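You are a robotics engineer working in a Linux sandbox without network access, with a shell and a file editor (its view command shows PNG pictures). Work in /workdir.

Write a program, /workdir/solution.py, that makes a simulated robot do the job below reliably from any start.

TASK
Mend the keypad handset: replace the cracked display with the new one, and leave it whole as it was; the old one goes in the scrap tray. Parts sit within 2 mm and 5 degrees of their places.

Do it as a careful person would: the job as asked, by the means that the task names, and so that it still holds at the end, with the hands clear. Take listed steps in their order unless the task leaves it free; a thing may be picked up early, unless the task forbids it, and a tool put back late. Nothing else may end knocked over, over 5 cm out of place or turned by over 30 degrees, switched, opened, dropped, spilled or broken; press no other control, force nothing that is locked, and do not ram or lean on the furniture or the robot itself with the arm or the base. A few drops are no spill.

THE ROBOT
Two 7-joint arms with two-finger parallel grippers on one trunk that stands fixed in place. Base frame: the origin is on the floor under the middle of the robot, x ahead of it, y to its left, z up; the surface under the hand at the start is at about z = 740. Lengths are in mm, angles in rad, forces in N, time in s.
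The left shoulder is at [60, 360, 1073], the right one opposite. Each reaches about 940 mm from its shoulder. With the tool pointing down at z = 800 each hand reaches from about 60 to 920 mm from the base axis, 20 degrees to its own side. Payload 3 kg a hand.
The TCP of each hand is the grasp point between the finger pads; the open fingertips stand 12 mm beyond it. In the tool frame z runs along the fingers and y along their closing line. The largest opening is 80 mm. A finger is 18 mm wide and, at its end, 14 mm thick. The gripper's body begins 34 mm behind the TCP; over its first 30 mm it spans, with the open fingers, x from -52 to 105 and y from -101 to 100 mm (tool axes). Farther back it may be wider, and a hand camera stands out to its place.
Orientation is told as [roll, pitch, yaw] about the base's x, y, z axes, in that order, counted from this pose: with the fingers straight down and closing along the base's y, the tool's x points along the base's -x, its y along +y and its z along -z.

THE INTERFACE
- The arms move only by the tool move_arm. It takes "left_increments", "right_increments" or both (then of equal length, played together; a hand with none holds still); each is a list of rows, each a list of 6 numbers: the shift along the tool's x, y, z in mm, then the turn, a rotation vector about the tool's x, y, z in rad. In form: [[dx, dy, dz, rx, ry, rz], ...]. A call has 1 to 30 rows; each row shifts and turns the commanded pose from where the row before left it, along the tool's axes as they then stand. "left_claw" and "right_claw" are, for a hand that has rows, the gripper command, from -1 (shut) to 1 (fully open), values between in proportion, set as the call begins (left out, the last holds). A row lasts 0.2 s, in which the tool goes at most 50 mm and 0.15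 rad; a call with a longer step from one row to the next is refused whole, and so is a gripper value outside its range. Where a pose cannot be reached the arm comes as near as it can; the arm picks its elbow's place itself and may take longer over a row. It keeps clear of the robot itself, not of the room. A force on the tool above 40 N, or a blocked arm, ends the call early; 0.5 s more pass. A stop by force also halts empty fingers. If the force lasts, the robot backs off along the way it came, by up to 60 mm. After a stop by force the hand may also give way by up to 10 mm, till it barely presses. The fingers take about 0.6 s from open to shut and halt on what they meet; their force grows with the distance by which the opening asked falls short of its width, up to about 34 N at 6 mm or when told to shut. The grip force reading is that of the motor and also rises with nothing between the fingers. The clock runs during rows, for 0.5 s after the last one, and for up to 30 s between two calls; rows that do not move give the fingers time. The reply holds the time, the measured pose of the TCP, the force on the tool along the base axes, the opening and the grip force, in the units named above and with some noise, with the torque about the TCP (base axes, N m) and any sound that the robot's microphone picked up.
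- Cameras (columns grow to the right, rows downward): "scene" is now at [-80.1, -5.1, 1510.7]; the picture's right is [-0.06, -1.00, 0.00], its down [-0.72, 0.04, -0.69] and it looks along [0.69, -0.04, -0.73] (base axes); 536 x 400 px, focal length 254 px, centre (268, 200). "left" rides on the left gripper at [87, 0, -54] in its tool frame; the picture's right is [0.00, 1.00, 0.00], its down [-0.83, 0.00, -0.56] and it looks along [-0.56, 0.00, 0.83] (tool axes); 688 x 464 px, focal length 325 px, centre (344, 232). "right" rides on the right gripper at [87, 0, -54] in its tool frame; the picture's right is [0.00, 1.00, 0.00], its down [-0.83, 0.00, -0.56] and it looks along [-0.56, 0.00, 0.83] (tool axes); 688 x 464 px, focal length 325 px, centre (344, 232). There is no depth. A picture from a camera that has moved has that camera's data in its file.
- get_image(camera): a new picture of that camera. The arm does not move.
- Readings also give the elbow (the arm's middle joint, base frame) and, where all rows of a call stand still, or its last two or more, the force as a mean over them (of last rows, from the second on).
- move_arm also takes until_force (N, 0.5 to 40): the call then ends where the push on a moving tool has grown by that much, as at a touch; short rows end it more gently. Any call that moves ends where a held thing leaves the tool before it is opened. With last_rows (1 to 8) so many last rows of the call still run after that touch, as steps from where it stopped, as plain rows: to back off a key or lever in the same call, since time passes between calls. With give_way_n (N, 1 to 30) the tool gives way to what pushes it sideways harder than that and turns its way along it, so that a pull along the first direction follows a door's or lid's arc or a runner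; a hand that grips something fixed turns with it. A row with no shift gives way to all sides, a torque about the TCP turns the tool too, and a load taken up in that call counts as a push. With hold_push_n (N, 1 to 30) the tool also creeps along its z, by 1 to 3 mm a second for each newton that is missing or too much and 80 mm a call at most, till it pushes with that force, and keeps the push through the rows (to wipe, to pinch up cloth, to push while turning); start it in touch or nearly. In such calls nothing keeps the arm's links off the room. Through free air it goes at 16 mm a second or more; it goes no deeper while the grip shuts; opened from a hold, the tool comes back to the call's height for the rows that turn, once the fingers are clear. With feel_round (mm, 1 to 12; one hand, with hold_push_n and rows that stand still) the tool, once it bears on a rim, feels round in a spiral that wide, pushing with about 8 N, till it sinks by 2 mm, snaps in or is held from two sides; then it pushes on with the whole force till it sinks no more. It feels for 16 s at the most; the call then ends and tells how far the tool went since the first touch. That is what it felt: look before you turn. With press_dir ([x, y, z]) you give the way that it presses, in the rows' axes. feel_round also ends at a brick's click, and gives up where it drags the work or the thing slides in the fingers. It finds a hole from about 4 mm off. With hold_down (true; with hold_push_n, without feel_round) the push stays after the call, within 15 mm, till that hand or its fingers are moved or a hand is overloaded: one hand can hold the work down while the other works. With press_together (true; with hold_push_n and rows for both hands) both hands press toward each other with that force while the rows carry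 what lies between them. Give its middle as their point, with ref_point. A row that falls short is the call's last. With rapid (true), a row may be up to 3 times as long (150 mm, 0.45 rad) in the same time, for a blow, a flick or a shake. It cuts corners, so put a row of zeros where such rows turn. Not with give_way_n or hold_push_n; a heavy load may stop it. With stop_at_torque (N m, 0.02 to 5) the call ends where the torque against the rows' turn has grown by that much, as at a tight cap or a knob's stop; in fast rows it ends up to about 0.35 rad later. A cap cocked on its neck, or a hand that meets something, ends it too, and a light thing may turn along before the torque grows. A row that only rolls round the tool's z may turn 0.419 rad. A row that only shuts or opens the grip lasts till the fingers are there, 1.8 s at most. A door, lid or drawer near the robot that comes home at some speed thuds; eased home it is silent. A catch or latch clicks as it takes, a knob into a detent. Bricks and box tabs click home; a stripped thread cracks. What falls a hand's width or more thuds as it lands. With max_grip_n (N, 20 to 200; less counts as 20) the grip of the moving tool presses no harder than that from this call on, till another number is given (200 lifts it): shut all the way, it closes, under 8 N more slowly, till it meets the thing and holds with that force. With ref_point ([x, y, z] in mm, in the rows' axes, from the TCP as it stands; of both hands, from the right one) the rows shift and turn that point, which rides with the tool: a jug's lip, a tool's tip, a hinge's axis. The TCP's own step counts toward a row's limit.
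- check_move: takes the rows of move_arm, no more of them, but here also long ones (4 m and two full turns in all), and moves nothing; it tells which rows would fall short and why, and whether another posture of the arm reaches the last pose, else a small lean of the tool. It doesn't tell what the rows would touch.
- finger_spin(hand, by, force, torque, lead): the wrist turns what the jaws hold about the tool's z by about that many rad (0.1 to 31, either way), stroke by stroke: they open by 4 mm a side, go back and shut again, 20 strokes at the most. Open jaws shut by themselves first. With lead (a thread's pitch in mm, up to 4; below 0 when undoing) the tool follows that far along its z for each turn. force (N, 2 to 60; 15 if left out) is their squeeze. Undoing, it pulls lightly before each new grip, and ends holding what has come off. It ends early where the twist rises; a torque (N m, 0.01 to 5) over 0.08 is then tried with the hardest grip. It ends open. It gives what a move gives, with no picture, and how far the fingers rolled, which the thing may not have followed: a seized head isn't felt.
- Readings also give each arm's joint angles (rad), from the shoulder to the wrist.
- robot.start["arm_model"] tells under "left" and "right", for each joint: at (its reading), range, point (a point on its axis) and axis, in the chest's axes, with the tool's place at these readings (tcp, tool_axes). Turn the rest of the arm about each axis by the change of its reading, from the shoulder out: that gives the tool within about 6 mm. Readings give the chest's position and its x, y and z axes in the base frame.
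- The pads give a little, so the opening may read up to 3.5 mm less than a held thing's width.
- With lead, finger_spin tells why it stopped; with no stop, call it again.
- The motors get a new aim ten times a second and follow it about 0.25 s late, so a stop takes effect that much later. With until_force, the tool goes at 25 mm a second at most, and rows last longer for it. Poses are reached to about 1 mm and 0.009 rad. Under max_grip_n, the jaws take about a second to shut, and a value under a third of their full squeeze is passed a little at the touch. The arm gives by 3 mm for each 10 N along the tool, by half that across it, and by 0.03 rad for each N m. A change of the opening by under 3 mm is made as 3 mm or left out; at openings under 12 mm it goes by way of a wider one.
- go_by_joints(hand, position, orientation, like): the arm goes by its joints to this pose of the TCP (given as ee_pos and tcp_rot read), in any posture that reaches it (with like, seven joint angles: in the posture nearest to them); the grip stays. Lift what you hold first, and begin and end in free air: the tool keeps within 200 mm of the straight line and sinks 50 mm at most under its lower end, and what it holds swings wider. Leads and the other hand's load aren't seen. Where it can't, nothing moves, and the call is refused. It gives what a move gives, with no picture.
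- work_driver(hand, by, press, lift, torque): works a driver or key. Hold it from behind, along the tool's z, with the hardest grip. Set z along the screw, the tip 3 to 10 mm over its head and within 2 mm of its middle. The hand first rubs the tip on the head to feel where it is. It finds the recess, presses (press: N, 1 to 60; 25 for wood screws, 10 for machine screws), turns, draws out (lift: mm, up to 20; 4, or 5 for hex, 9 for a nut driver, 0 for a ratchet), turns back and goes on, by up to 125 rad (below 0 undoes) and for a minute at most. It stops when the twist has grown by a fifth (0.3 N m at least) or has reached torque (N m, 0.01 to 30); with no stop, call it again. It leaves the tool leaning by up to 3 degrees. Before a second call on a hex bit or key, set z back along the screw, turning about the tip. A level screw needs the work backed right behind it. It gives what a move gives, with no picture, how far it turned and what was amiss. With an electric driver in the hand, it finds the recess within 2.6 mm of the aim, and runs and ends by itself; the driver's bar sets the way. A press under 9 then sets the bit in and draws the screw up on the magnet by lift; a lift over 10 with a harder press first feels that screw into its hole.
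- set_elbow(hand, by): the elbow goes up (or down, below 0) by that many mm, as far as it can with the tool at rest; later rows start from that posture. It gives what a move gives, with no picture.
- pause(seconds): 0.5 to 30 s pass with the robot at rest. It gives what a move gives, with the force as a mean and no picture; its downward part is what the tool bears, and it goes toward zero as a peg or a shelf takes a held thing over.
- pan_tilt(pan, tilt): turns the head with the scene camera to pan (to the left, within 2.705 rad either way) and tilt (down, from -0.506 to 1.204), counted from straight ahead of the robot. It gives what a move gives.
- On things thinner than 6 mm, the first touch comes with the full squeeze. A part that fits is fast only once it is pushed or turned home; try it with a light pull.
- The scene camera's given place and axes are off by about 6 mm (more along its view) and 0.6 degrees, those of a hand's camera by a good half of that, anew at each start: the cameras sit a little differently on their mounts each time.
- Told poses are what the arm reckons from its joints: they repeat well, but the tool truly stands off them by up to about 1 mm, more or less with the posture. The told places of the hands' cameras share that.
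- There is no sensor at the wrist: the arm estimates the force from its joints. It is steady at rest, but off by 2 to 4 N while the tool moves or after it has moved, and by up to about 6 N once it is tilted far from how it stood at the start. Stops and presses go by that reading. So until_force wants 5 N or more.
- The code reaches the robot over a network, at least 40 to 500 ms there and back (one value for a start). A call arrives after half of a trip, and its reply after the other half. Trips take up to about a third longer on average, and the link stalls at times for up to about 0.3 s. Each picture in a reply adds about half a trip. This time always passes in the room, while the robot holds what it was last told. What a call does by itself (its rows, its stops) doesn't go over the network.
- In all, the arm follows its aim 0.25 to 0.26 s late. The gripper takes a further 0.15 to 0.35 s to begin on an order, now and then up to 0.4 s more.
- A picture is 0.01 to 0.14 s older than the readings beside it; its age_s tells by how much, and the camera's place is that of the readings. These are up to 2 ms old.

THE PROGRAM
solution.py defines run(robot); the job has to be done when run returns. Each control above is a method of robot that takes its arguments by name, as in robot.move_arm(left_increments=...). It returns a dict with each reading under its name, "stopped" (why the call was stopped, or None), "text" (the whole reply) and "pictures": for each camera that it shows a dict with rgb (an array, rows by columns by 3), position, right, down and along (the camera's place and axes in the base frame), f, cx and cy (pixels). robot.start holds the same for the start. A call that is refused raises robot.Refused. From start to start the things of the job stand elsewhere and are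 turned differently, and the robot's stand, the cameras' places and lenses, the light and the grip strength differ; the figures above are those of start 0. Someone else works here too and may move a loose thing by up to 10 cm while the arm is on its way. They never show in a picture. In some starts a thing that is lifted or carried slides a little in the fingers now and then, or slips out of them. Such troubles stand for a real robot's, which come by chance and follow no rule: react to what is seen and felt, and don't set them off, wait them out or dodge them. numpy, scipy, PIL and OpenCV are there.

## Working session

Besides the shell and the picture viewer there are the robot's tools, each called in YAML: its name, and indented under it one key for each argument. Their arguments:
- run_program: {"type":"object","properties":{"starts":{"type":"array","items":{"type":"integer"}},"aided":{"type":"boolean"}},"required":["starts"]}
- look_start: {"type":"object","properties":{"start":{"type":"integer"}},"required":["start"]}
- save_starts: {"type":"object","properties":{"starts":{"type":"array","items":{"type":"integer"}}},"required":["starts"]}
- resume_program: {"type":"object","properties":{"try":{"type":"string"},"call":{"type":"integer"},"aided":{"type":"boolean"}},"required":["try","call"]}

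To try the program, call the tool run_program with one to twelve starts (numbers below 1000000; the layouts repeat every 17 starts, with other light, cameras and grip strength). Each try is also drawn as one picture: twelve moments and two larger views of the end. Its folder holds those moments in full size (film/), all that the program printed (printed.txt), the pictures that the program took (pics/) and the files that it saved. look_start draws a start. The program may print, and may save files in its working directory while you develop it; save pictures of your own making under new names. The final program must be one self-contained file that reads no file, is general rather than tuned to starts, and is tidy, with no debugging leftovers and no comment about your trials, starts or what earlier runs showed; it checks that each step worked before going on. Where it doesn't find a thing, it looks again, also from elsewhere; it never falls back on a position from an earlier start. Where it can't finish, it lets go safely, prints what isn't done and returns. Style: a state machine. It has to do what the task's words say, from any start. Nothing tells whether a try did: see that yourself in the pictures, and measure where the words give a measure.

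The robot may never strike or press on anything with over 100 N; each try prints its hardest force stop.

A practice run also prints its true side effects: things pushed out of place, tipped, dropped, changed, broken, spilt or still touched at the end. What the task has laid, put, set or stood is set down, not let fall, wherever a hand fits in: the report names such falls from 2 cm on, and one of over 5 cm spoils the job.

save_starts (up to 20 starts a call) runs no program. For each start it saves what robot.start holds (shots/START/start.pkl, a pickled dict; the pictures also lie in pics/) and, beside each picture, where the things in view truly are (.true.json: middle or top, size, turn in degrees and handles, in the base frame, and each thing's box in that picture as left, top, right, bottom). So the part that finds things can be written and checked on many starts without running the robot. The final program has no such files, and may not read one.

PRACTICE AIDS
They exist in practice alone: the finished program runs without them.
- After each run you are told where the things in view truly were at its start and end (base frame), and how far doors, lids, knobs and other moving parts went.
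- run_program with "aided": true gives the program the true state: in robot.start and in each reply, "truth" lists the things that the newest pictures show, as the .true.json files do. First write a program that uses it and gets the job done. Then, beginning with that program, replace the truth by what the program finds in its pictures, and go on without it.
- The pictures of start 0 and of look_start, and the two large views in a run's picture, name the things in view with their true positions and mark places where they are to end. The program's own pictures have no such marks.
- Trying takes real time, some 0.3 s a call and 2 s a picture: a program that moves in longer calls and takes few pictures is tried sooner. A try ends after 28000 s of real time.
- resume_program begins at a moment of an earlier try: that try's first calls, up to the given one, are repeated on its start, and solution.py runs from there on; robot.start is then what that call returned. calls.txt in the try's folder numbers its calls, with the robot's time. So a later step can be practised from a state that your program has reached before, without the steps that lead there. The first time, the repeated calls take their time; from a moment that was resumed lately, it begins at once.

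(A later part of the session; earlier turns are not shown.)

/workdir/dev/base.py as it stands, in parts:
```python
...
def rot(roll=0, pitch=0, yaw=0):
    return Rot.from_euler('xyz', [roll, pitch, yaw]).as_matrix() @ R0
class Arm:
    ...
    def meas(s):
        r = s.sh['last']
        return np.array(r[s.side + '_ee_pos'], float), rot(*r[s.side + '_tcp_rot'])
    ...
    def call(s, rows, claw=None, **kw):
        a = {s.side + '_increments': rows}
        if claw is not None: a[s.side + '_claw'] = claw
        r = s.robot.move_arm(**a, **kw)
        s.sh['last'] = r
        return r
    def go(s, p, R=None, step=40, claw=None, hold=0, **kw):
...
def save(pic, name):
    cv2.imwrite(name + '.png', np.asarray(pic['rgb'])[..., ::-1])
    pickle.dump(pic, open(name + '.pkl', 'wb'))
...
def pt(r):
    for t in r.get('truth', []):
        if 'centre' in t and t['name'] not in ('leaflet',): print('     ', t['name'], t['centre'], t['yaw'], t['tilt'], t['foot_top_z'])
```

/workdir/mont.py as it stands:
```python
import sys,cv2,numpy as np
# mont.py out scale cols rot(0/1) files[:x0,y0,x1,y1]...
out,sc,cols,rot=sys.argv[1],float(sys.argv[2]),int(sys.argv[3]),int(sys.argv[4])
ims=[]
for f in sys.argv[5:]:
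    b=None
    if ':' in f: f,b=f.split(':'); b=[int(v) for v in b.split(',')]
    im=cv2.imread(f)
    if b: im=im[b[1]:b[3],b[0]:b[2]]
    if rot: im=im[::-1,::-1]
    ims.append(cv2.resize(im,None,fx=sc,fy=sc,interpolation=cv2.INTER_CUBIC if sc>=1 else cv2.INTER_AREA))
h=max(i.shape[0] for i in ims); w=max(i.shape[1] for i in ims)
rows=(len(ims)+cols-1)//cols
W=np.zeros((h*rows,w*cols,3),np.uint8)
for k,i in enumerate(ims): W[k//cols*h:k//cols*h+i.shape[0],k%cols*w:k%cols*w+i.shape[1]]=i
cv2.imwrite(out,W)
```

View /workdir/pics/a.png

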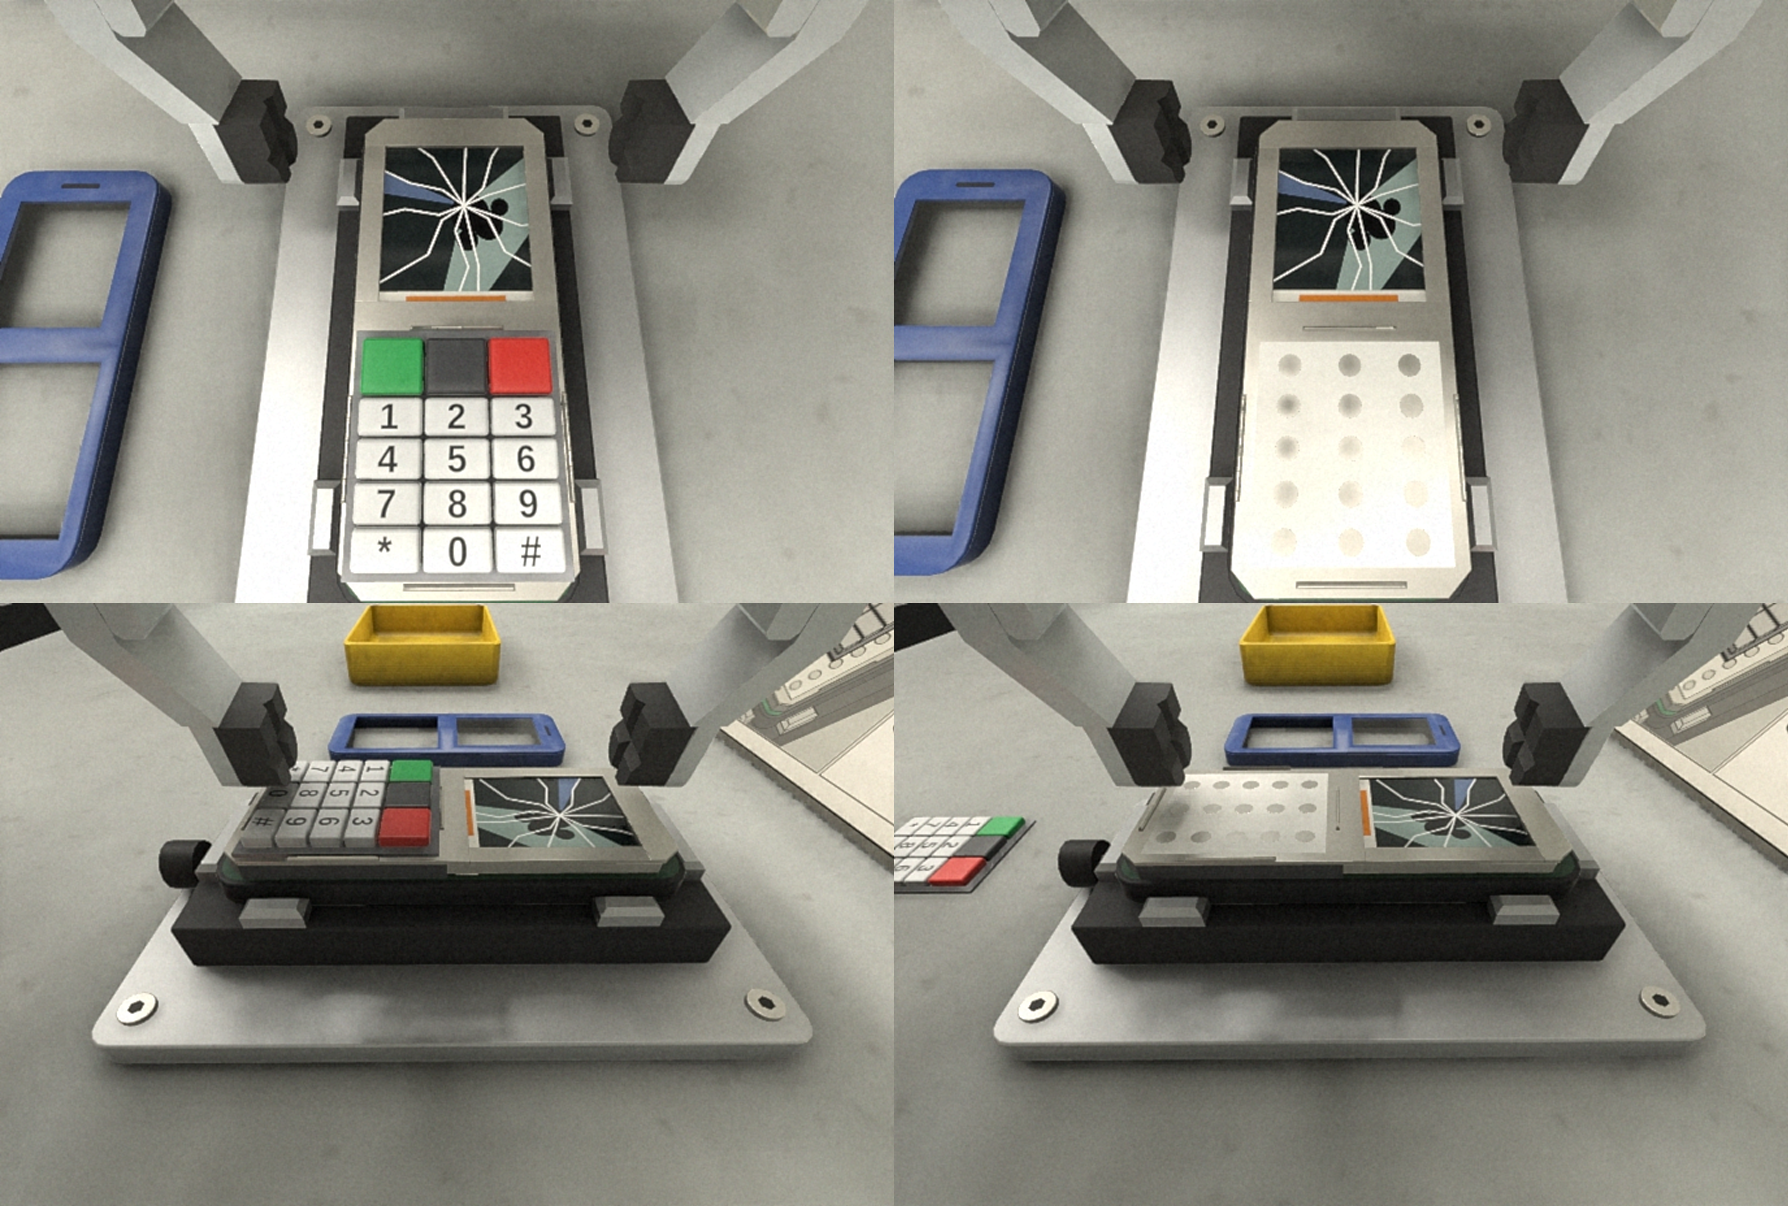

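View /workdir/pics/b.png

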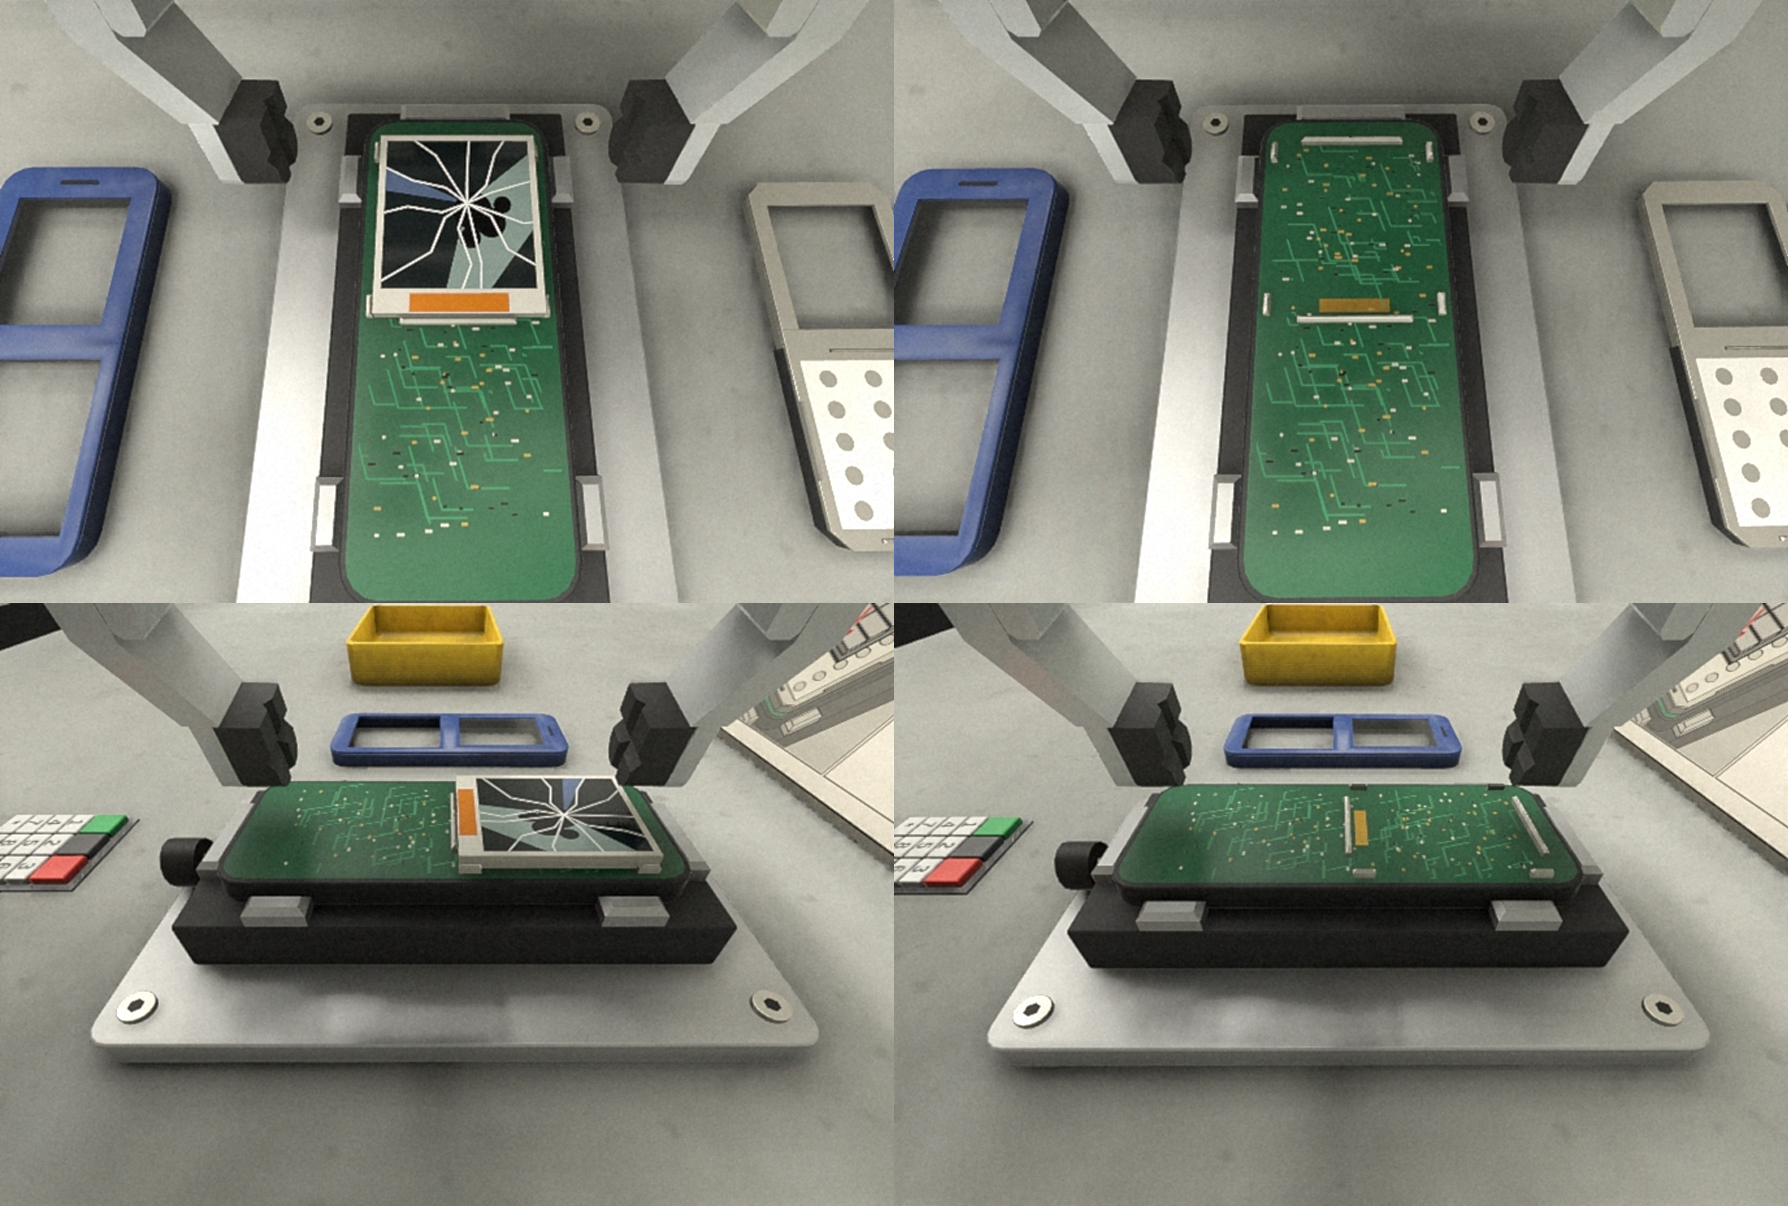

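```bash
cd /workdir; cat >> dev/base.py <<'E'
def fine(A, p, R, tol=0.15, n=6, v=True):
    p=np.array(p,float)
    for i in range(n):
        m,Rm=A.meas()
        e=p-m; w=Rot.from_matrix(R@Rm.T).as_rotvec()
        if v: print('   fine',i,np.round(e,2),np.round(w,4))
        if np.abs(e).max()<=tol and np.abs(w).max()<0.004: break
        Rn=Rot.from_rotvec(w).as_matrix()@A.R
        rows=A.rows(A.p+e,Rn)+[[0.0]*6]
        A.call(rows); A.p=A.p+e; A.R=Rn
def claw(w): return w/40-1
E
cat > dev/e5.py <<'E'
def run(robot):
    sh={'last':robot.start}
    L,Rr=Arm(robot,'left',sh),Arm(robot,'right',sh)
    def shot(name,cams=('right',)):
        for c in cams:
            r=robot.get_image(camera=c)
            save(r['pictures'][c],name+'_'+c[0])
        return r
    R=rot(0,0,math.radians(34))
    Rr.go([522,-187,820],R,claw=claw(52),hold=2); shot('n0')
    Rr.go([522,-187,772],hold=2)
    fine(Rr,[522,-187,767],R); shot('n1')
    Rr.go(Rr.p,claw=-1,hold=6); shot('n2')
    Rr.go([522,-187,800],R); 
    Rr.go([688,-85,800],rot(),hold=2); pt(shot('n3'))
    for dx,dy in [(0,0),(0.5,0),(1,0),(1.5,0),(2,0),(-0.5,0),(-1,0),(-1.5,0),(-2,0),(0,0.5),(0,1),(0,1.5),(0,2),(0,-0.5),(0,-1),(0,-1.5),(0,-2)]:
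        print('=====',dx,dy)
        Rr.go([688+dx,-85+dy,786],rot(),hold=1)
        fine(Rr,[688+dx,-85+dy,786],rot(),v=dy==0 and dx>=0)
        print('   from',Rr.meas()[0])
        Rr.go(Rr.p-[0,0,7],step=0.7,until_force=6)
        Rr.go(Rr.p-[0,0,2],step=1,hold=2)
        if dx==0 and dy==0: shot('n4')
E
cat dev/base.py dev/e5.py > solution.py; tail -3 runs/005_start0/calls.txt
```

```text
93 143.0 s move_arm
94 143.1 s get_image
95 146.3 s move_arm
```

resume_program:
  try: "runs/005_start0"
  call: 95
  aided: true

```text
start 0: the program ran to its end; ended at 344 s after 169 calls; force stops 0; side effects: kp display is still touched; picture: runs/006_start0/film.png
truly, at the start (base frame, mm): new display middle [522.0, -187.0, 756.0], turned -56.0 degrees; keypad middle [638.0, -85.0, 776.0], turned -90.0 degrees; phone body middle [664.0, -85.0, 767.0], turned -90.0 degrees; display frame middle [664.0, -85.0, 772.0], turned -90.0 degrees; front cover middle [664.0, -85.0, 773.0], turned -90.0 degrees; cracked display middle [688.0, -85.0, 771.0], turned -90.0 degrees; scrap tray top [649.0, 185.0, 744.0], turned -90.0 degrees; red parts board middle [522.0, -187.0, 747.0], turned -56.0 degrees; scrap tray middle [649.0, 185.0, 753.0], turned -90.0 degrees; leaflet middle [912.0, -117.0, 873.0], turned -86.0 degrees
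truly, at the end (base frame, mm): new display middle [688.0, -86.0, 772.0], turned -90.0 degrees; keypad middle [520.0, -59.0, 742.0], turned -90.0 degrees; phone body middle [664.0, -85.0, 767.0], turned -90.0 degrees; display frame middle [664.0, -200.0, 743.0], turned -90.0 degrees; front cover middle [664.0, 30.0, 744.0], turned -90.0 degrees; cracked display middle [647.0, 184.0, 746.0], turned -90.0 degrees; scrap tray top [649.0, 185.0, 744.0], turned -90.0 degrees; red parts board middle [522.0, -187.0, 747.0], turned -56.0 degrees; leaflet middle [912.0, -117.0, 873.0], turned -86.0 degrees; scrap tray middle [649.0, 185.0, 753.0], turned -90.0 degrees
82.9 780.5] pos [688.3, -82.8, 782.4] [0.002, 0.0, 0.0] F [-1.1, 2.2, 3.7] T [-0.12, 0.17, 0.04] gap 36.7 33.8 stop None []
===== 0 -0.5
 t 301.5 cmd [688.  -85.5 786. ] pos [687.8, -85.4, 785.5] [0.0, 0.0, 0.0] F [-1.5, 1.6, -0.9] T [-0.04, 0.0, -0.02] gap 36.7 33.9 stop None []
   from [688.  -85.3 786.4]
 t 310.4 cmd [688.2 -84.8 782.2] pos [688.2, -84.8, 782.2] [-0.002, 0.0, 0.0] F [-0.8, 2.5, -1.0] T [-0.1, 0.01, -0.02] gap 36.7 34.2 stop stopped in row 10 (right hand): the force on the tool changed by as much as was asked; the commanded pose now lies on the row's line, as far along as the tool got []
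 t 311.7 cmd [688.2 -84.8 780.2] pos [688.2, -84.8, 782.1] [-0.004, 0.0, 0.0] F [-2.2, 2.1, 2.8] T [-0.17, 0.03, -0.03] gap 36.7 34.1 stop None []
===== 0 -1
 t 312.7 cmd [688. -86. 786.] pos [687.9, -87.1, 785.5] [0.0, 0.0, 0.0] F [-1.1, 3.1, -1.4] T [-0.21, -0.1, -0.06] gap 36.7 34.0 stop None []
   from [688.2 -86.7 785.7]
 t 321.2 cmd [688.1 -86.  779.1] pos [688.5, -85.8, 782.2] [-0.002, 0.0, 0.0] F [-1.3, 4.1, 4.9] T [-0.3, 0.12, -0.02] gap 36.7 34.1 stop None []
 t 322.5 cmd [688.1 -86.  777.1] pos [688.5, -85.8, 781.9] [-0.004, 0.0, 0.0] F [-2.8, 3.3, 8.5] T [-0.35, 0.16, -0.01] gap 36.7 34.0 stop None []
===== 0 -1.5
 t 323.5 cmd [688.  -86.5 786. ] pos [688.3, -87.1, 785.5] [-0.002, 0.0, 0.0] F [-0.4, 3.2, -2.5] T [-0.32, 0.02, -0.07] gap 36.7 33.7 stop None []
   from [687.3 -86.8 786.2]
 t 331.6 cmd [687.5 -86.  781.8] pos [687.5, -86.0, 781.8] [0.0, 0.0, 0.0] F [-0.1, 1.2, 0.0] T [0.03, 0.07, 0.09] gap 36.7 34.1 stop stopped in row 8 (right hand): the force on the tool changed by as much as was asked; the commanded pose now lies on the row's line, as far along as the tool got []
 t 333.0 cmd [687.5 -86.  779.8] pos [687.7, -86.1, 781.8] [0.005, 0.0, 0.0] F [0.0, 2.2, 4.8] T [-0.01, 0.13, 0.09] gap 36.7 34.2 stop None []
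===== 0 -2
 t 334.0 cmd [688. -87. 786.] pos [687.4, -87.3, 785.8] [0.005, 0.0, -0.002] F [0.1, 1.3, -1.8] T [0.0, 0.04, -0.07] gap 36.7 33.3 stop None []
   from [687.5 -86.1 785.9]
 t 342.3 cmd [687.7 -86.  781.9] pos [687.7, -86.0, 781.9] [-0.004, 0.0, 0.0] F [-1.1, 1.4, 0.6] T [0.01, -0.04, 0.08] gap 36.7 34.1 stop stopped in row 9 (right hand): the force on the tool changed by as much as was asked; the commanded pose now lies on the row's line, as far along as the tool got []
 t 343.7 cmd [687.7 -86.  779.9] pos [687.7, -86.1, 781.8] [-0.004, 0.0, 0.0] F [-1.7, 2.7, 3.7] T [-0.02, -0.01, 0.08] gap 36.7 34.2 stop None []
```

```bash
cd /workdir; d=$(ls -d runs/* | tail -1); grep  'fine' $d/printed.txt | head -40;  grep -v '^      \|fine' $d/printed.txt | sed 's/T \[[^]]*\]//; s/gap.*//' | cut -c1-130 | awk 'NR<7 || /=====|from/ || p>0 {print} /from/{p=3} {p--}' ; python3 mont.py pics/a.png 1 2 1 $d/n[0134]_r.png
```

```text
   fine 0 [-0.7 -0.2 -4.1] [ 0.0028 -0.0005 -0.0036]
   fine 1 [ 0.5  0.  -0.3] [-0.0042  0.0008 -0.0036]
   fine 2 [-0.4  0.2 -0.6] [ 0.0014 -0.0003  0.0054]
   fine 3 [0.6 0.3 0.6] [ 0.0028 -0.0005 -0.0036]
   fine 4 [-0.6  0.2 -0.4] [-0.0044 -0.0006 -0.0036]
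   fine 5 [-0.3 -0.2 -0.1] [0.0022 0.0003 0.0054]
   fine 0 [-0.2 -0.7  0.8] [ 0.004  0.    -0.004]
   fine 1 [-0.3  0.5 -0.6] [-0.005  0.002 -0.003]
   fine 2 [ 0.3 -0.1 -0.1] [ 0.003 -0.     0.005]
   fine 3 [ 0.6 -0.5  0.2] [-0.001 -0.    -0.004]
   fine 4 [-0.4  0.8  0.2] [-0.001 -0.    -0.004]
   fine 5 [-0.4 -0.2  0.4] [-0.002  0.     0.005]
   fine 0 [-0.3  0.4  0.2] [ 0.     0.    -0.003]
   fine 1 [-0.3  0.4  0.1] [ 0.     0.    -0.003]
   fine 2 [ 0.6 -0.7  0.2] [ 0.     0.    -0.003]
   fine 3 [ 0.3  0.  -0.8] [ 0.005 -0.     0.003]
   fine 4 [0.1 0.3 0.5] [-0.004  0.     0.004]
   fine 5 [-0.9  0.1 -0.4] [ 0.006  0.    -0.005]
   fine 0 [-0.1 -0.4 -0.3] [-0.004  0.     0.003]
   fine 1 [ 0.   0.7 -0.1] [ 0.005  0.    -0.005]
   fine 2 [ 0.2  0.3 -0.1] [0.    0.    0.002]
   fine 3 [ 0.1 -0.8  0. ] [-0.    -0.002  0.002]
   fine 4 [0.1 0.3 0.1] [0.    0.    0.002]
   fine 5 [0.2 0.4 0.2] [0.    0.    0.002]
   fine 0 [ 0.6 -0.3  0.3] [ 0.002 -0.004  0.002]
   fine 1 [-0.4 -0.2  0.1] [0.002 0.005 0.002]
   fine 2 [0.2 0.4 0.1] [-0.007 -0.003 -0.007]
   fine 3 [0.3 0.3 0.1] [0.002 0.005 0.002]
   fine 4 [-0.4  0.1  0.2] [ 0.002 -0.004  0.002]
   fine 5 [ 0.2 -0.3 -0.3] [-0.    -0.004  0.002]
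   fine 0 [ 0.3 -0.3  0.5] [-0.007 -0.    -0.005]
   fine 1 [-0.8  0.6 -0.4] [ 0.002  0.    -0.005]
   fine 2 [ 0.  -0.5 -0.4] [ 0.002 -0.     0.003]
   fine 3 [0.  0.7 0.7] [ 0.002 -0.     0.003]
   fine 4 [ 0.  -0.3 -0.7] [-0.007 -0.    -0.005]
   fine 5 [ 0.2 -0.5  0.5] [ 0.002 -0.002  0.004]
 t 148.3 cmd [ 522. -187.  820.] pos [522.4, -187.1, 819.7] [-0.004, 0.002, 0.597] F [1.4, 2.1, -0.6]  
 t 149.8 cmd [ 522. -187.  772.] pos [522.7, -186.8, 771.1] [-0.002, 0.002, 0.597] F [0.9, 2.2, -1.7]  
 t 158.4 cmd [ 521.1 -186.7  767.1] pos [521.3, -186.9, 767.0] [-0.003, 0.002, 0.597] F [-0.1, 2.2, 0.3]  
 t 159.3 cmd [ 522. -187.  800.] pos [522.3, -186.6, 799.8] [-0.003, 0.002, 0.597] F [-0.2, 1.7, -0.3]  
 t 161.2 cmd [688. -85. 800.] pos [687.5, -84.7, 799.5] [-0.004, 0.0, 0.004] F [-0.8, 2.9, -1.2]  
===== 0 0
   from [687.4 -84.5 786.5]
 t 170.9 cmd [687.5 -84.6 782.2] pos [687.5, -84.6, 782.2] [0.002, 0.0, -0.005] F [0.3, 2.9, 1.0]  
 t 172.3 cmd [687.5 -84.6 780.2] pos [687.6, -84.6, 782.1] [0.0, 0.0, -0.005] F [-0.7, 2.5, 4.6]  
===== 0.5 0
   from [688.2 -84.7 785.9]
 t 181.7 cmd [688.1 -84.6 782. ] pos [688.1, -84.6, 782.0] [0.004, 0.002, -0.003] F [-0.4, 1.6, 0.9]  
 t 183.0 cmd [688.1 -84.6 780. ] pos [688.2, -84.5, 781.8] [0.002, 0.0, -0.003] F [-1.3, 1.4, 4.8]  
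===== 1 0
   from [689.4 -85.1 786. ]
 t 192.2 cmd [690.1 -84.8 783.8] pos [690.1, -84.8, 783.8] [-0.002, -0.002, 0.007] F [-0.4, 3.8, 1.2]  
 t 193.5 cmd [690.1 -84.8 781.8] pos [690.1, -84.7, 783.7] [-0.002, -0.007, 0.007] F [0.3, 3.3, 3.6]  
===== 1.5 0
   from [689.5 -84.7 786.4]
 t 202.6 cmd [689.1 -84.8 783.4] pos [689.1, -84.8, 783.4] [-0.002, -0.005, -0.004] F [-0.6, 2.4, -0.5]  
 t 204.0 cmd [689.1 -84.8 781.4] pos [689.0, -84.7, 783.0] [-0.003, -0.009, -0.004] F [-2.3, 2.1, 2.6]  
===== 2 0
   from [689.8 -85.3 786.5]
 t 212.9 cmd [690.1 -85.3 783.8] pos [690.1, -85.3, 783.8] [-0.002, 0.0, -0.004] F [-1.3, 2.7, 0.8]  
 t 214.2 cmd [690.1 -85.3 781.8] pos [690.5, -85.3, 783.7] [-0.003, -0.003, -0.005] F [-2.0, 2.2, 3.9]  
===== -0.5 0
   from [687.7 -85.5 786.1]
 t 223.9 cmd [687.6 -84.6 782.4] pos [687.6, -84.6, 782.4] [0.002, 0.0, -0.002] F [0.8, 2.0, -0.6]  
 t 225.3 cmd [687.6 -84.6 780.4] pos [687.8, -84.6, 782.2] [0.002, 0.0, -0.002] F [0.2, 1.6, 3.3]  
===== -1 0
   from [686.1 -84.7 786.6]
 t 234.9 cmd [687.3 -84.7 782.9] pos [687.3, -84.7, 782.9] [0.002, -0.002, 0.007] F [-1.0, 2.4, -0.4]  
 t 236.3 cmd [687.3 -84.7 780.9] pos [687.1, -84.7, 783.0] [0.0, -0.002, 0.009] F [0.3, 2.0, 2.2]  
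===== -1.5 0
   from [685.7 -84.8 786.8]
 t 245.3 cmd [685.8 -84.6 784.1] pos [685.8, -84.6, 784.1] [0.0, -0.002, 0.0] F [0.9, 3.5, 0.3]  
 t 246.6 cmd [685.8 -84.6 782.1] pos [686.1, -84.4, 784.0] [-0.002, 0.002, 0.0] F [0.0, 3.1, 3.7]  
===== -2 0
   from [686.  -84.9 786.2]
 t 255.7 cmd [686.2 -85.5 783.8] pos [686.2, -85.5, 783.8] [0.0, 0.0, 0.0] F [-1.1, 1.5, 0.0]  
 t 257.1 cmd [686.2 -85.5 781.8] pos [686.4, -85.3, 783.7] [-0.002, 0.002, 0.0] F [-1.9, 1.0, 3.6]  
===== 0 0.5
   from [687.1 -85.  786.1]
 t 266.8 cmd [687.8 -84.8 782.2] pos [687.8, -84.8, 782.2] [-0.002, 0.0, 0.0] F [0.6, 3.1, 0.3]  
 t 268.1 cmd [687.8 -84.8 780.2] pos [688.0, -84.7, 782.1] [-0.002, 0.0, 0.0] F [0.0, 2.6, 3.8]  
===== 0 1
   from [688.  -83.7 785.9]
 t 277.6 cmd [688.1 -83.9 782.6] pos [688.1, -83.9, 782.6] [0.0, 0.0, 0.0] F [-1.0, 1.7, 1.4]  
 t 279.0 cmd [688.1 -83.9 780.6] pos [688.3, -84.0, 782.5] [0.004, 0.0, 0.0] F [-1.8, 2.8, 4.5]  
===== 0 1.5
   from [687.2 -83.8 786.8]
 t 288.5 cmd [687.5 -83.6 782.6] pos [687.5, -83.6, 782.6] [0.0, 0.0, 0.0] F [-1.2, 2.2, 1.5]  
 t 289.9 cmd [687.5 -83.6 780.6] pos [687.7, -83.5, 782.5] [0.002, 0.0, 0.0] F [-2.2, 1.8, 5.1]  
===== 0 2
   from [688.1 -82.7 786.1]
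 t 299.2 cmd [688.3 -82.9 782.5] pos [688.3, -82.9, 782.5] [0.0, 0.0, 0.0] F [0.5, 2.8, -0.1]  
 t 300.6 cmd [688.3 -82.9 780.5] pos [688.3, -82.8, 782.4] [0.002, 0.0, 0.0] F [-1.1, 2.2, 3.7]  
===== 0 -0.5
   from [688.  -85.3 786.4]
 t 310.4 cmd [688.2 -84.8 782.2] pos [688.2, -84.8, 782.2] [-0.002, 0.0, 0.0] F [-0.8, 2.5, -1.0]  
 t 311.7 cmd [688.2 -84.8 780.2] pos [688.2, -84.8, 782.1] [-0.004, 0.0, 0.0] F [-2.2, 2.1, 2.8]  
===== 0 -1
   from [688.2 -86.7 785.7]
 t 321.2 cmd [688.1 -86.  779.1] pos [688.5, -85.8, 782.2] [-0.002, 0.0, 0.0] F [-1.3, 4.1, 4.9]  
 t 322.5 cmd [688.1 -86.  777.1] pos [688.5, -85.8, 781.9] [-0.004, 0.0, 0.0] F [-2.8, 3.3, 8.5]  
===== 0 -1.5
   from [687.3 -86.8 786.2]
 t 331.6 cmd [687.5 -86.  781.8] pos [687.5, -86.0, 781.8] [0.0, 0.0, 0.0] F [-0.1, 1.2, 0.0]  
 t 333.0 cmd [687.5 -86.  779.8] pos [687.7, -86.1, 781.8] [0.005, 0.0, 0.0] F [0.0, 2.2, 4.8]  
===== 0 -2
   from [687.5 -86.1 785.9]
 t 342.3 cmd [687.7 -86.  781.9] pos [687.7, -86.0, 781.9] [-0.004, 0.0, 0.0] F [-1.1, 1.4, 0.6]  
 t 343.7 cmd [687.7 -86.  779.9] pos [687.7, -86.1, 781.8] [-0.004, 0.0, 0.0] F [-1.7, 2.7, 3.7]  
```

View /workdir/pics/a.png

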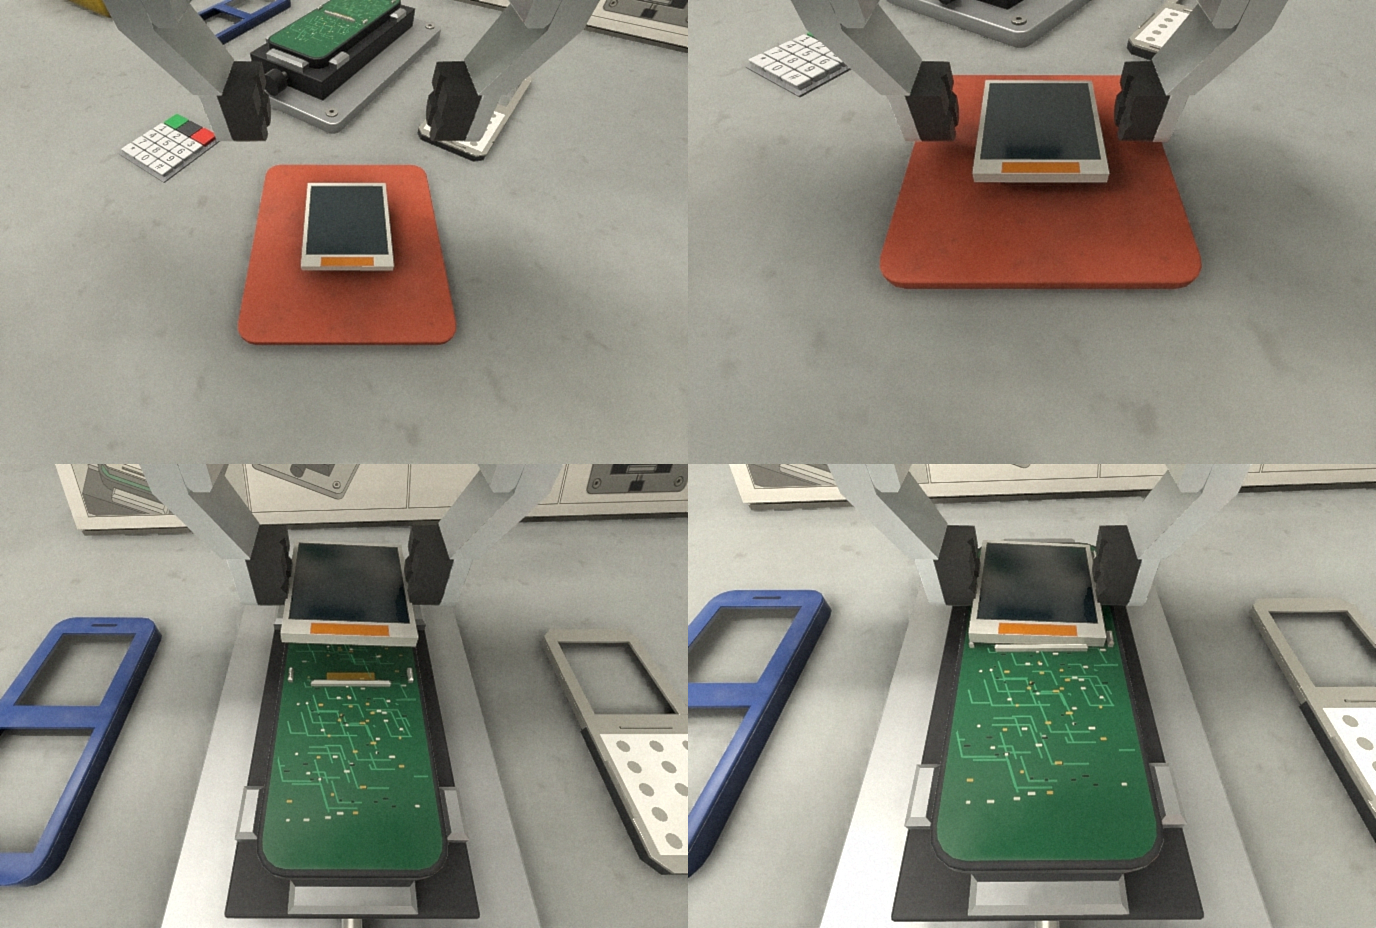

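```bash
cd /workdir; d=runs/006_start0; python3 mont.py pics/a.png 4 2 1 $d/n1_r.png:180,300,500,420 $d/n2_r.png:180,270,500,420 runs/005_start0/d1_r.png:180,270,500,420 runs/005_start0/k2_r.png:180,270,500,420 runs/003_start0/f3_l.png:230,220,420,330 runs/003_start0/f2_l.png:260,220,450,330
```

```text
(no output)
```

View /workdir/pics/a.png

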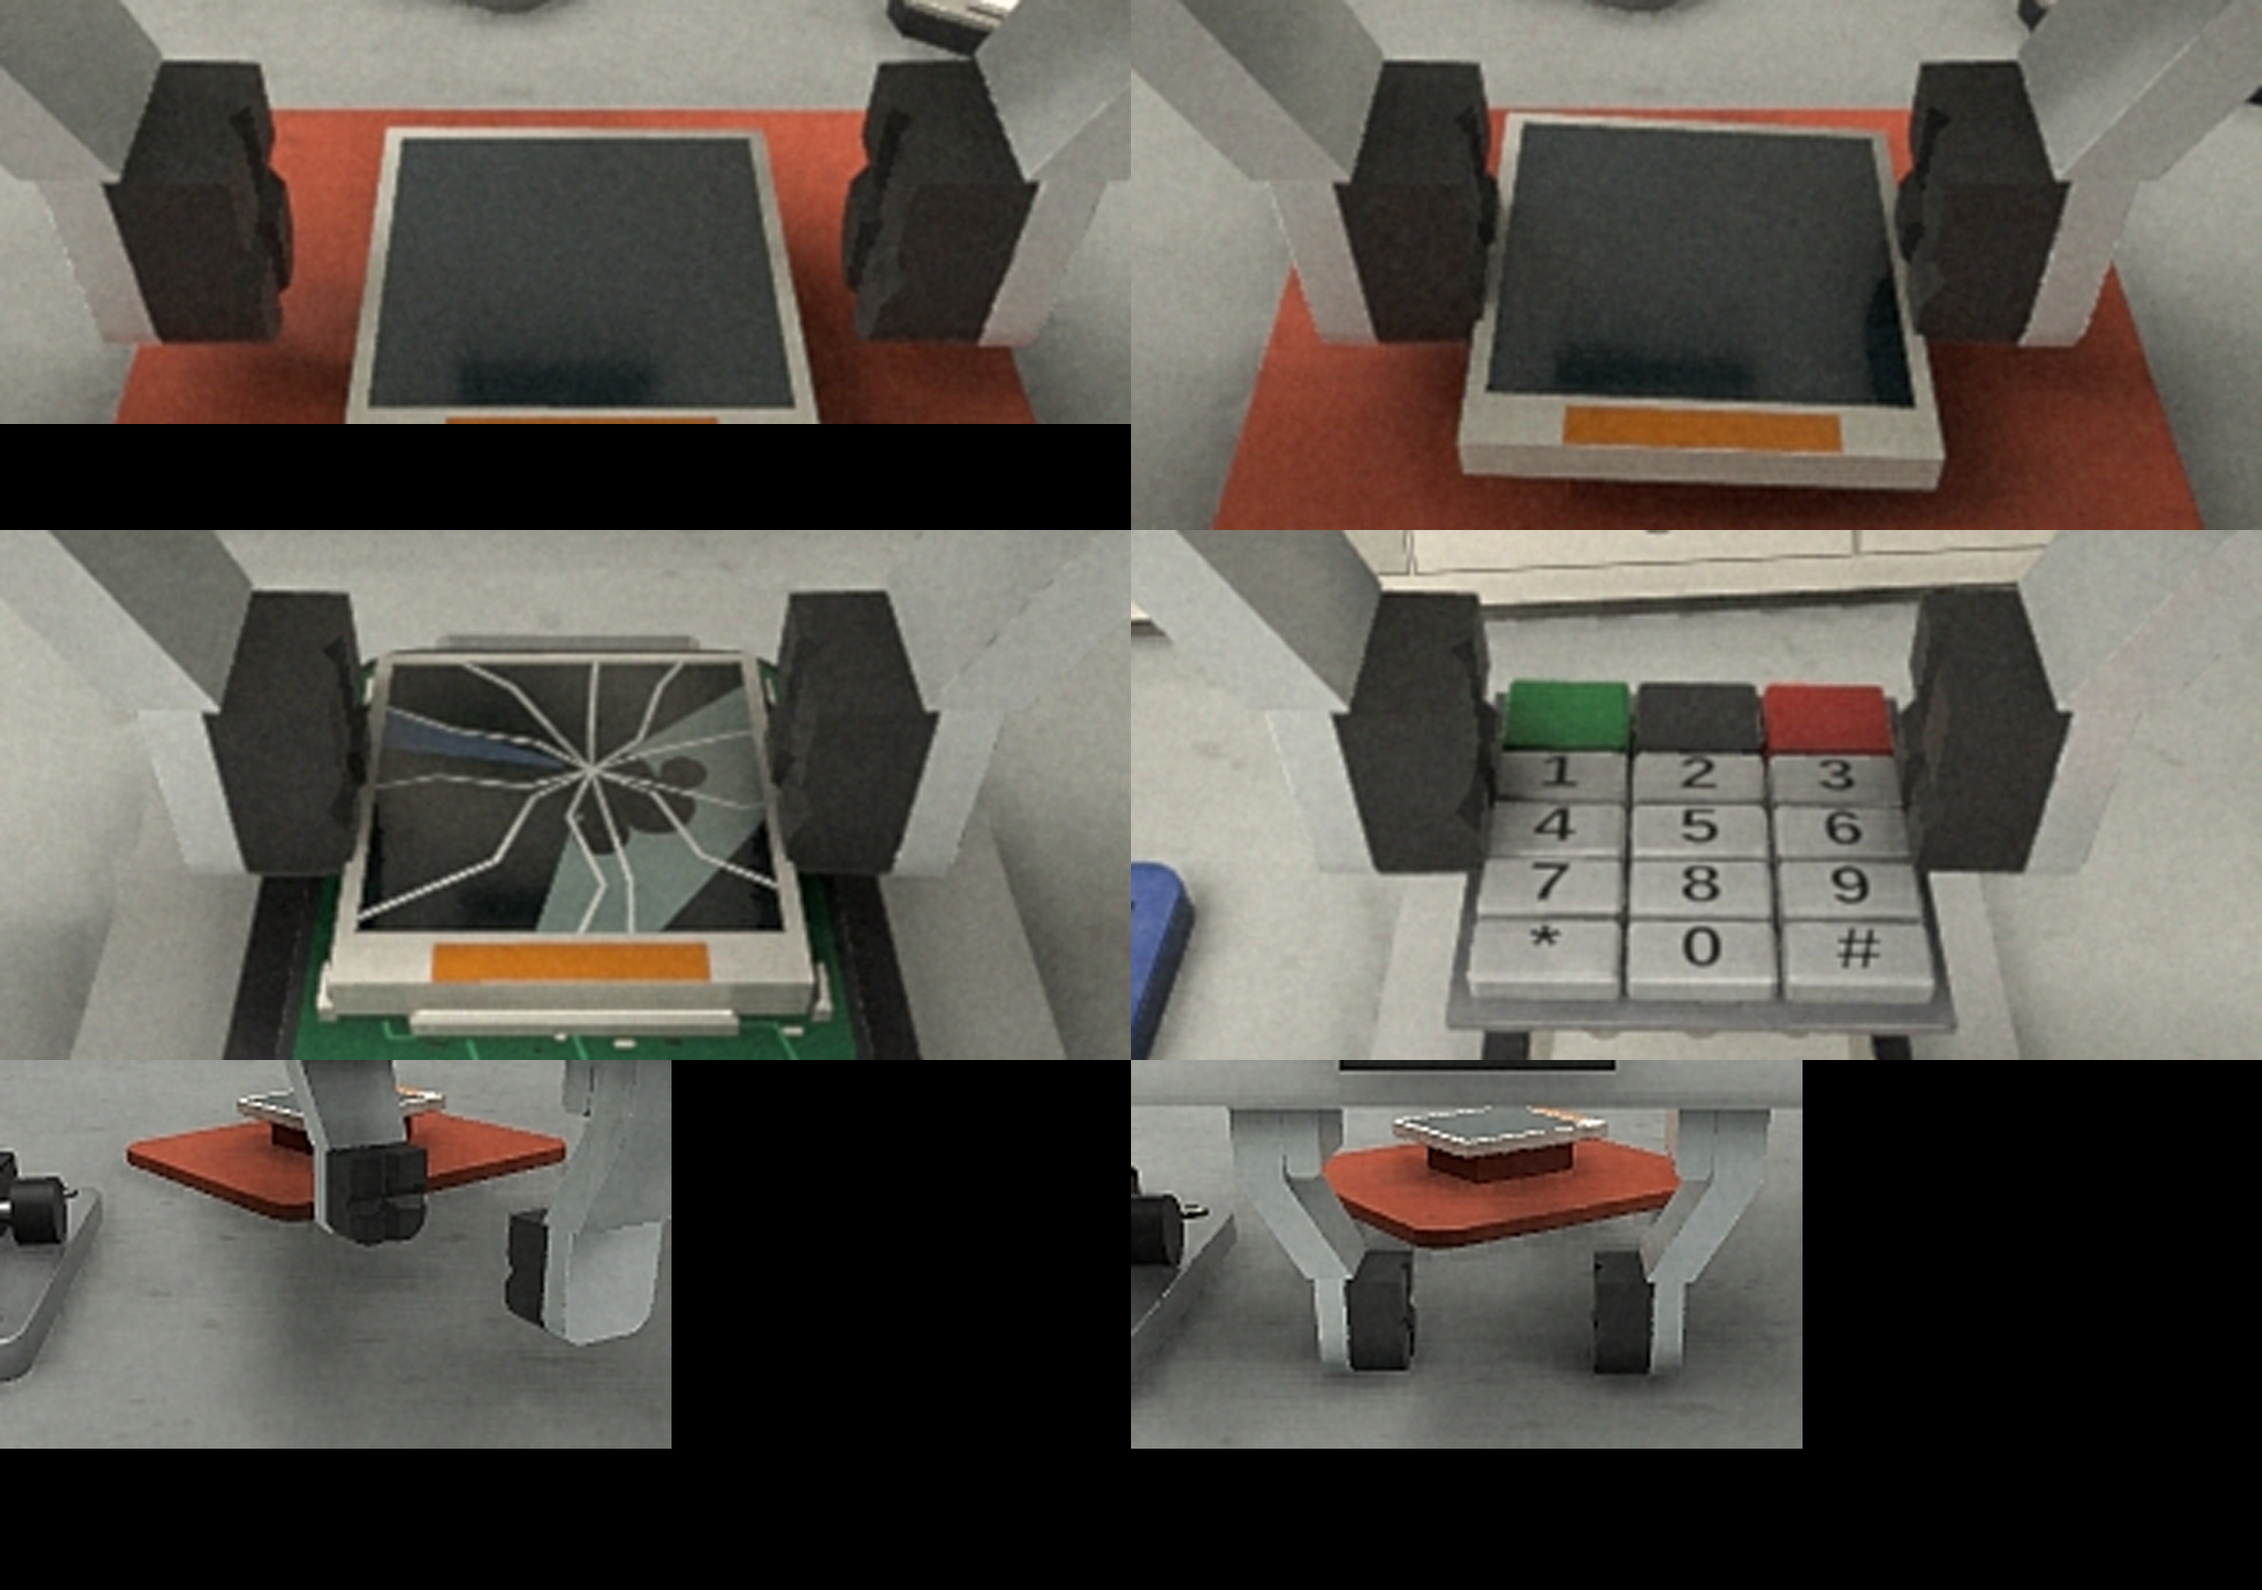

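```bash
cd /workdir; cat > c1.py <<'E'
import pickle,numpy as np,cv2,sys
sys.path.insert(0,'dev')
from base import *
rows=[]
for s in range(17):
    st=pickle.load(open(f'shots/{s}/start.pkl','rb'))
    o=[]
    for h in ('left','right'):
        p=st['pictures'][h]; R=rot(*st[h+'_tcp_rot'])
        c=R.T@(np.array(p['position'])-st[h+'_ee_pos']); A=R.T@np.array([p['right'],p['down'],p['along']]).T
        o.append(f"{np.round(c,1)} {np.round(A[:,2],4)} {np.round(A[:,0],4)} f={p['f']} {p['cx']} {p['cy']} {p['rgb'].shape[:2]}")
    print(s,o[0],'|',o[1].split(' f=')[0][:22],o[1].split(' f=')[1], st['pictures']['scene']['f'])
    rows.append(np.asarray(st['pictures']['right']['rgb'])[300:430,130:560,::-1])
print({k:(type(v),v if k!='rgb' else v.dtype) for k,v in p.items()})
W=np.vstack([np.hstack(rows[i:i+3]) for i in range(0,15,3)])
cv2.imwrite('pics/a.png',W)
E
python3 c1.py
```

```text
0 [ 86.9   0.8 -53.8] [-5.621e-01 -6.000e-04  8.271e-01] [-1.e-04  1.e+00  6.e-04] f=325.0 344.0 232.0 (464, 688) | [ 86.2   0.7 -53.6] [- 325.0 344.0 232.0 (464, 688) 253.8
1 [ 86.9  -1.2 -53.9] [-5.628e-01 -3.000e-04  8.266e-01] [-4.e-04  1.e+00  1.e-04] f=325.0 344.0 232.0 (464, 688) | [ 87.1  -0.1 -53.6] [- 325.0 344.0 232.0 (464, 688) 257.0
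2 [ 87.1  -1.3 -53.5] [-5.623e-01  6.000e-04  8.269e-01] [ 6.e-04  1.e+00 -4.e-04] f=325.0 344.0 232.0 (464, 688) | [ 87.1   0.2 -53.3] [- 325.0 344.0 232.0 (464, 688) 230.6
3 [ 87.   -0.9 -53.9] [-0.5624  0.0022  0.8268] [ 2.7e-03  1.0e+00 -9.0e-04] f=325.0 344.0 232.0 (464, 688) | [ 86.9  -0.3 -53.4] [- 325.0 344.0 232.0 (464, 688) 207.7
4 [ 87.1  -0.7 -53.7] [-0.5627  0.0025  0.8267] [ 0.0011  1.     -0.0022] f=325.0 344.0 232.0 (464, 688) | [ 87.1  -0.1 -53.6] [- 325.0 344.0 232.0 (464, 688) 273.9
5 [ 85.7  -1.5 -53.9] [-0.5621 -0.0009  0.8271] [-1.1e-03  1.0e+00  3.0e-04] f=325.0 344.0 232.0 (464, 688) | [ 87.   -0.7 -53.5] [- 325.0 344.0 232.0 (464, 688) 276.1
6 [ 85.9   1.  -53.7] [-0.5633 -0.0015  0.8262] [-2.1e-03  1.0e+00  3.0e-04] f=325.0 344.0 232.0 (464, 688) | [ 86.2  -0.1 -53.4] [- 325.0 344.0 232.0 (464, 688) 240.8
7 [ 88.    0.  -53.8] [-0.5622 -0.0015  0.827 ] [1.0e-04 1.0e+00 1.9e-03] f=325.0 344.0 232.0 (464, 688) | [ 86.8   0.7 -53.6] [- 325.0 344.0 232.0 (464, 688) 260.5
8 [ 85.7  -1.4 -54.1] [-5.606e-01  2.000e-04  8.280e-01] [3.e-04 1.e+00 0.e+00] f=325.0 344.0 232.0 (464, 688) | [ 86.7  -0.4 -53.8] [- 325.0 344.0 232.0 (464, 688) 230.3
9 [ 86.2   1.2 -53.6] [-0.5625 -0.0009  0.8268] [-1.8e-03  1.0e+00 -2.0e-04] f=325.0 344.0 232.0 (464, 688) | [ 85.9   0.1 -53.4] [- 325.0 344.0 232.0 (464, 688) 230.1
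10 [ 85.4   1.1 -53.7] [-5.628e-01 -6.000e-04  8.267e-01] [-1.4e-03  1.0e+00 -3.0e-04] f=325.0 344.0 232.0 (464, 688) | [ 85.8  -0.1 -53.7] [- 325.0 344.0 232.0 (464, 688) 220.4
11 [ 85.3  -0.6 -53.8] [-5.623e-01 -5.000e-04  8.269e-01] [-2.e-04  1.e+00  5.e-04] f=325.0 344.0 232.0 (464, 688) | [ 86.7  -0.7 -53.7] [- 325.0 344.0 232.0 (464, 688) 221.9
12 [ 86.4  -0.9 -53.7] [-5.618e-01 -8.000e-04  8.273e-01] [-1.2e-03  1.0e+00  2.0e-04] f=325.0 344.0 232.0 (464, 688) | [ 87.   -0.1 -53.4] [- 325.0 344.0 232.0 (464, 688) 200.6
13 [ 87.8   0.3 -53.9] [-5.626e-01 -6.000e-04  8.268e-01] [2.e-04 1.e+00 8.e-04] f=325.0 344.0 232.0 (464, 688) | [ 86.9   0.5 -53.5] [- 325.0 344.0 232.0 (464, 688) 254.8
14 [ 85.4  -0.  -53.7] [-0.5636  0.001   0.826 ] [ 2.0e-04  1.0e+00 -1.1e-03] f=325.0 344.0 232.0 (464, 688) | [ 86.1  -0.6 -53.7] [- 325.0 344.0 232.0 (464, 688) 275.0
15 [ 86.3   1.5 -53.7] [-5.635e-01  6.000e-04  8.261e-01] [ 4.e-04  1.e+00 -6.e-04] f=325.0 344.0 232.0 (464, 688) | [ 85.7   0.3 -53. ] [- 325.0 344.0 232.0 (464, 688) 206.0
16 [ 87.2   0.4 -53.8] [-0.5626 -0.0015  0.8268] [-0.0013  1.      0.001 ] f=325.0 344.0 232.0 (464, 688) | [ 86.4   0.6 -53.5] [- 325.0 344.0 232.0 (464, 688) 215.3
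{'position': (<class 'numpy.ndarray'>, array([ 526.4, -245.7, 1082.3])), 'right': (<class 'numpy.ndarray'>, array([-4.0e-04,  1.0e+00, -1.7e-03])), 'down': (<class 'numpy.ndarray'>, array([0.8277, 0.0013, 0.5612])), 'along': (<class 'numpy.ndarray'>, array([ 0.5612, -0.0012, -0.8277])), 'f': (<class 'float'>, 325.0), 'cx': (<class 'float'>, 344.0), 'cy': (<class 'float'>, 232.0), 'age_s': (<class 'float'>, 0.045), 'rgb': (<class 'numpy.ndarray'>, dtype('uint8'))}
```

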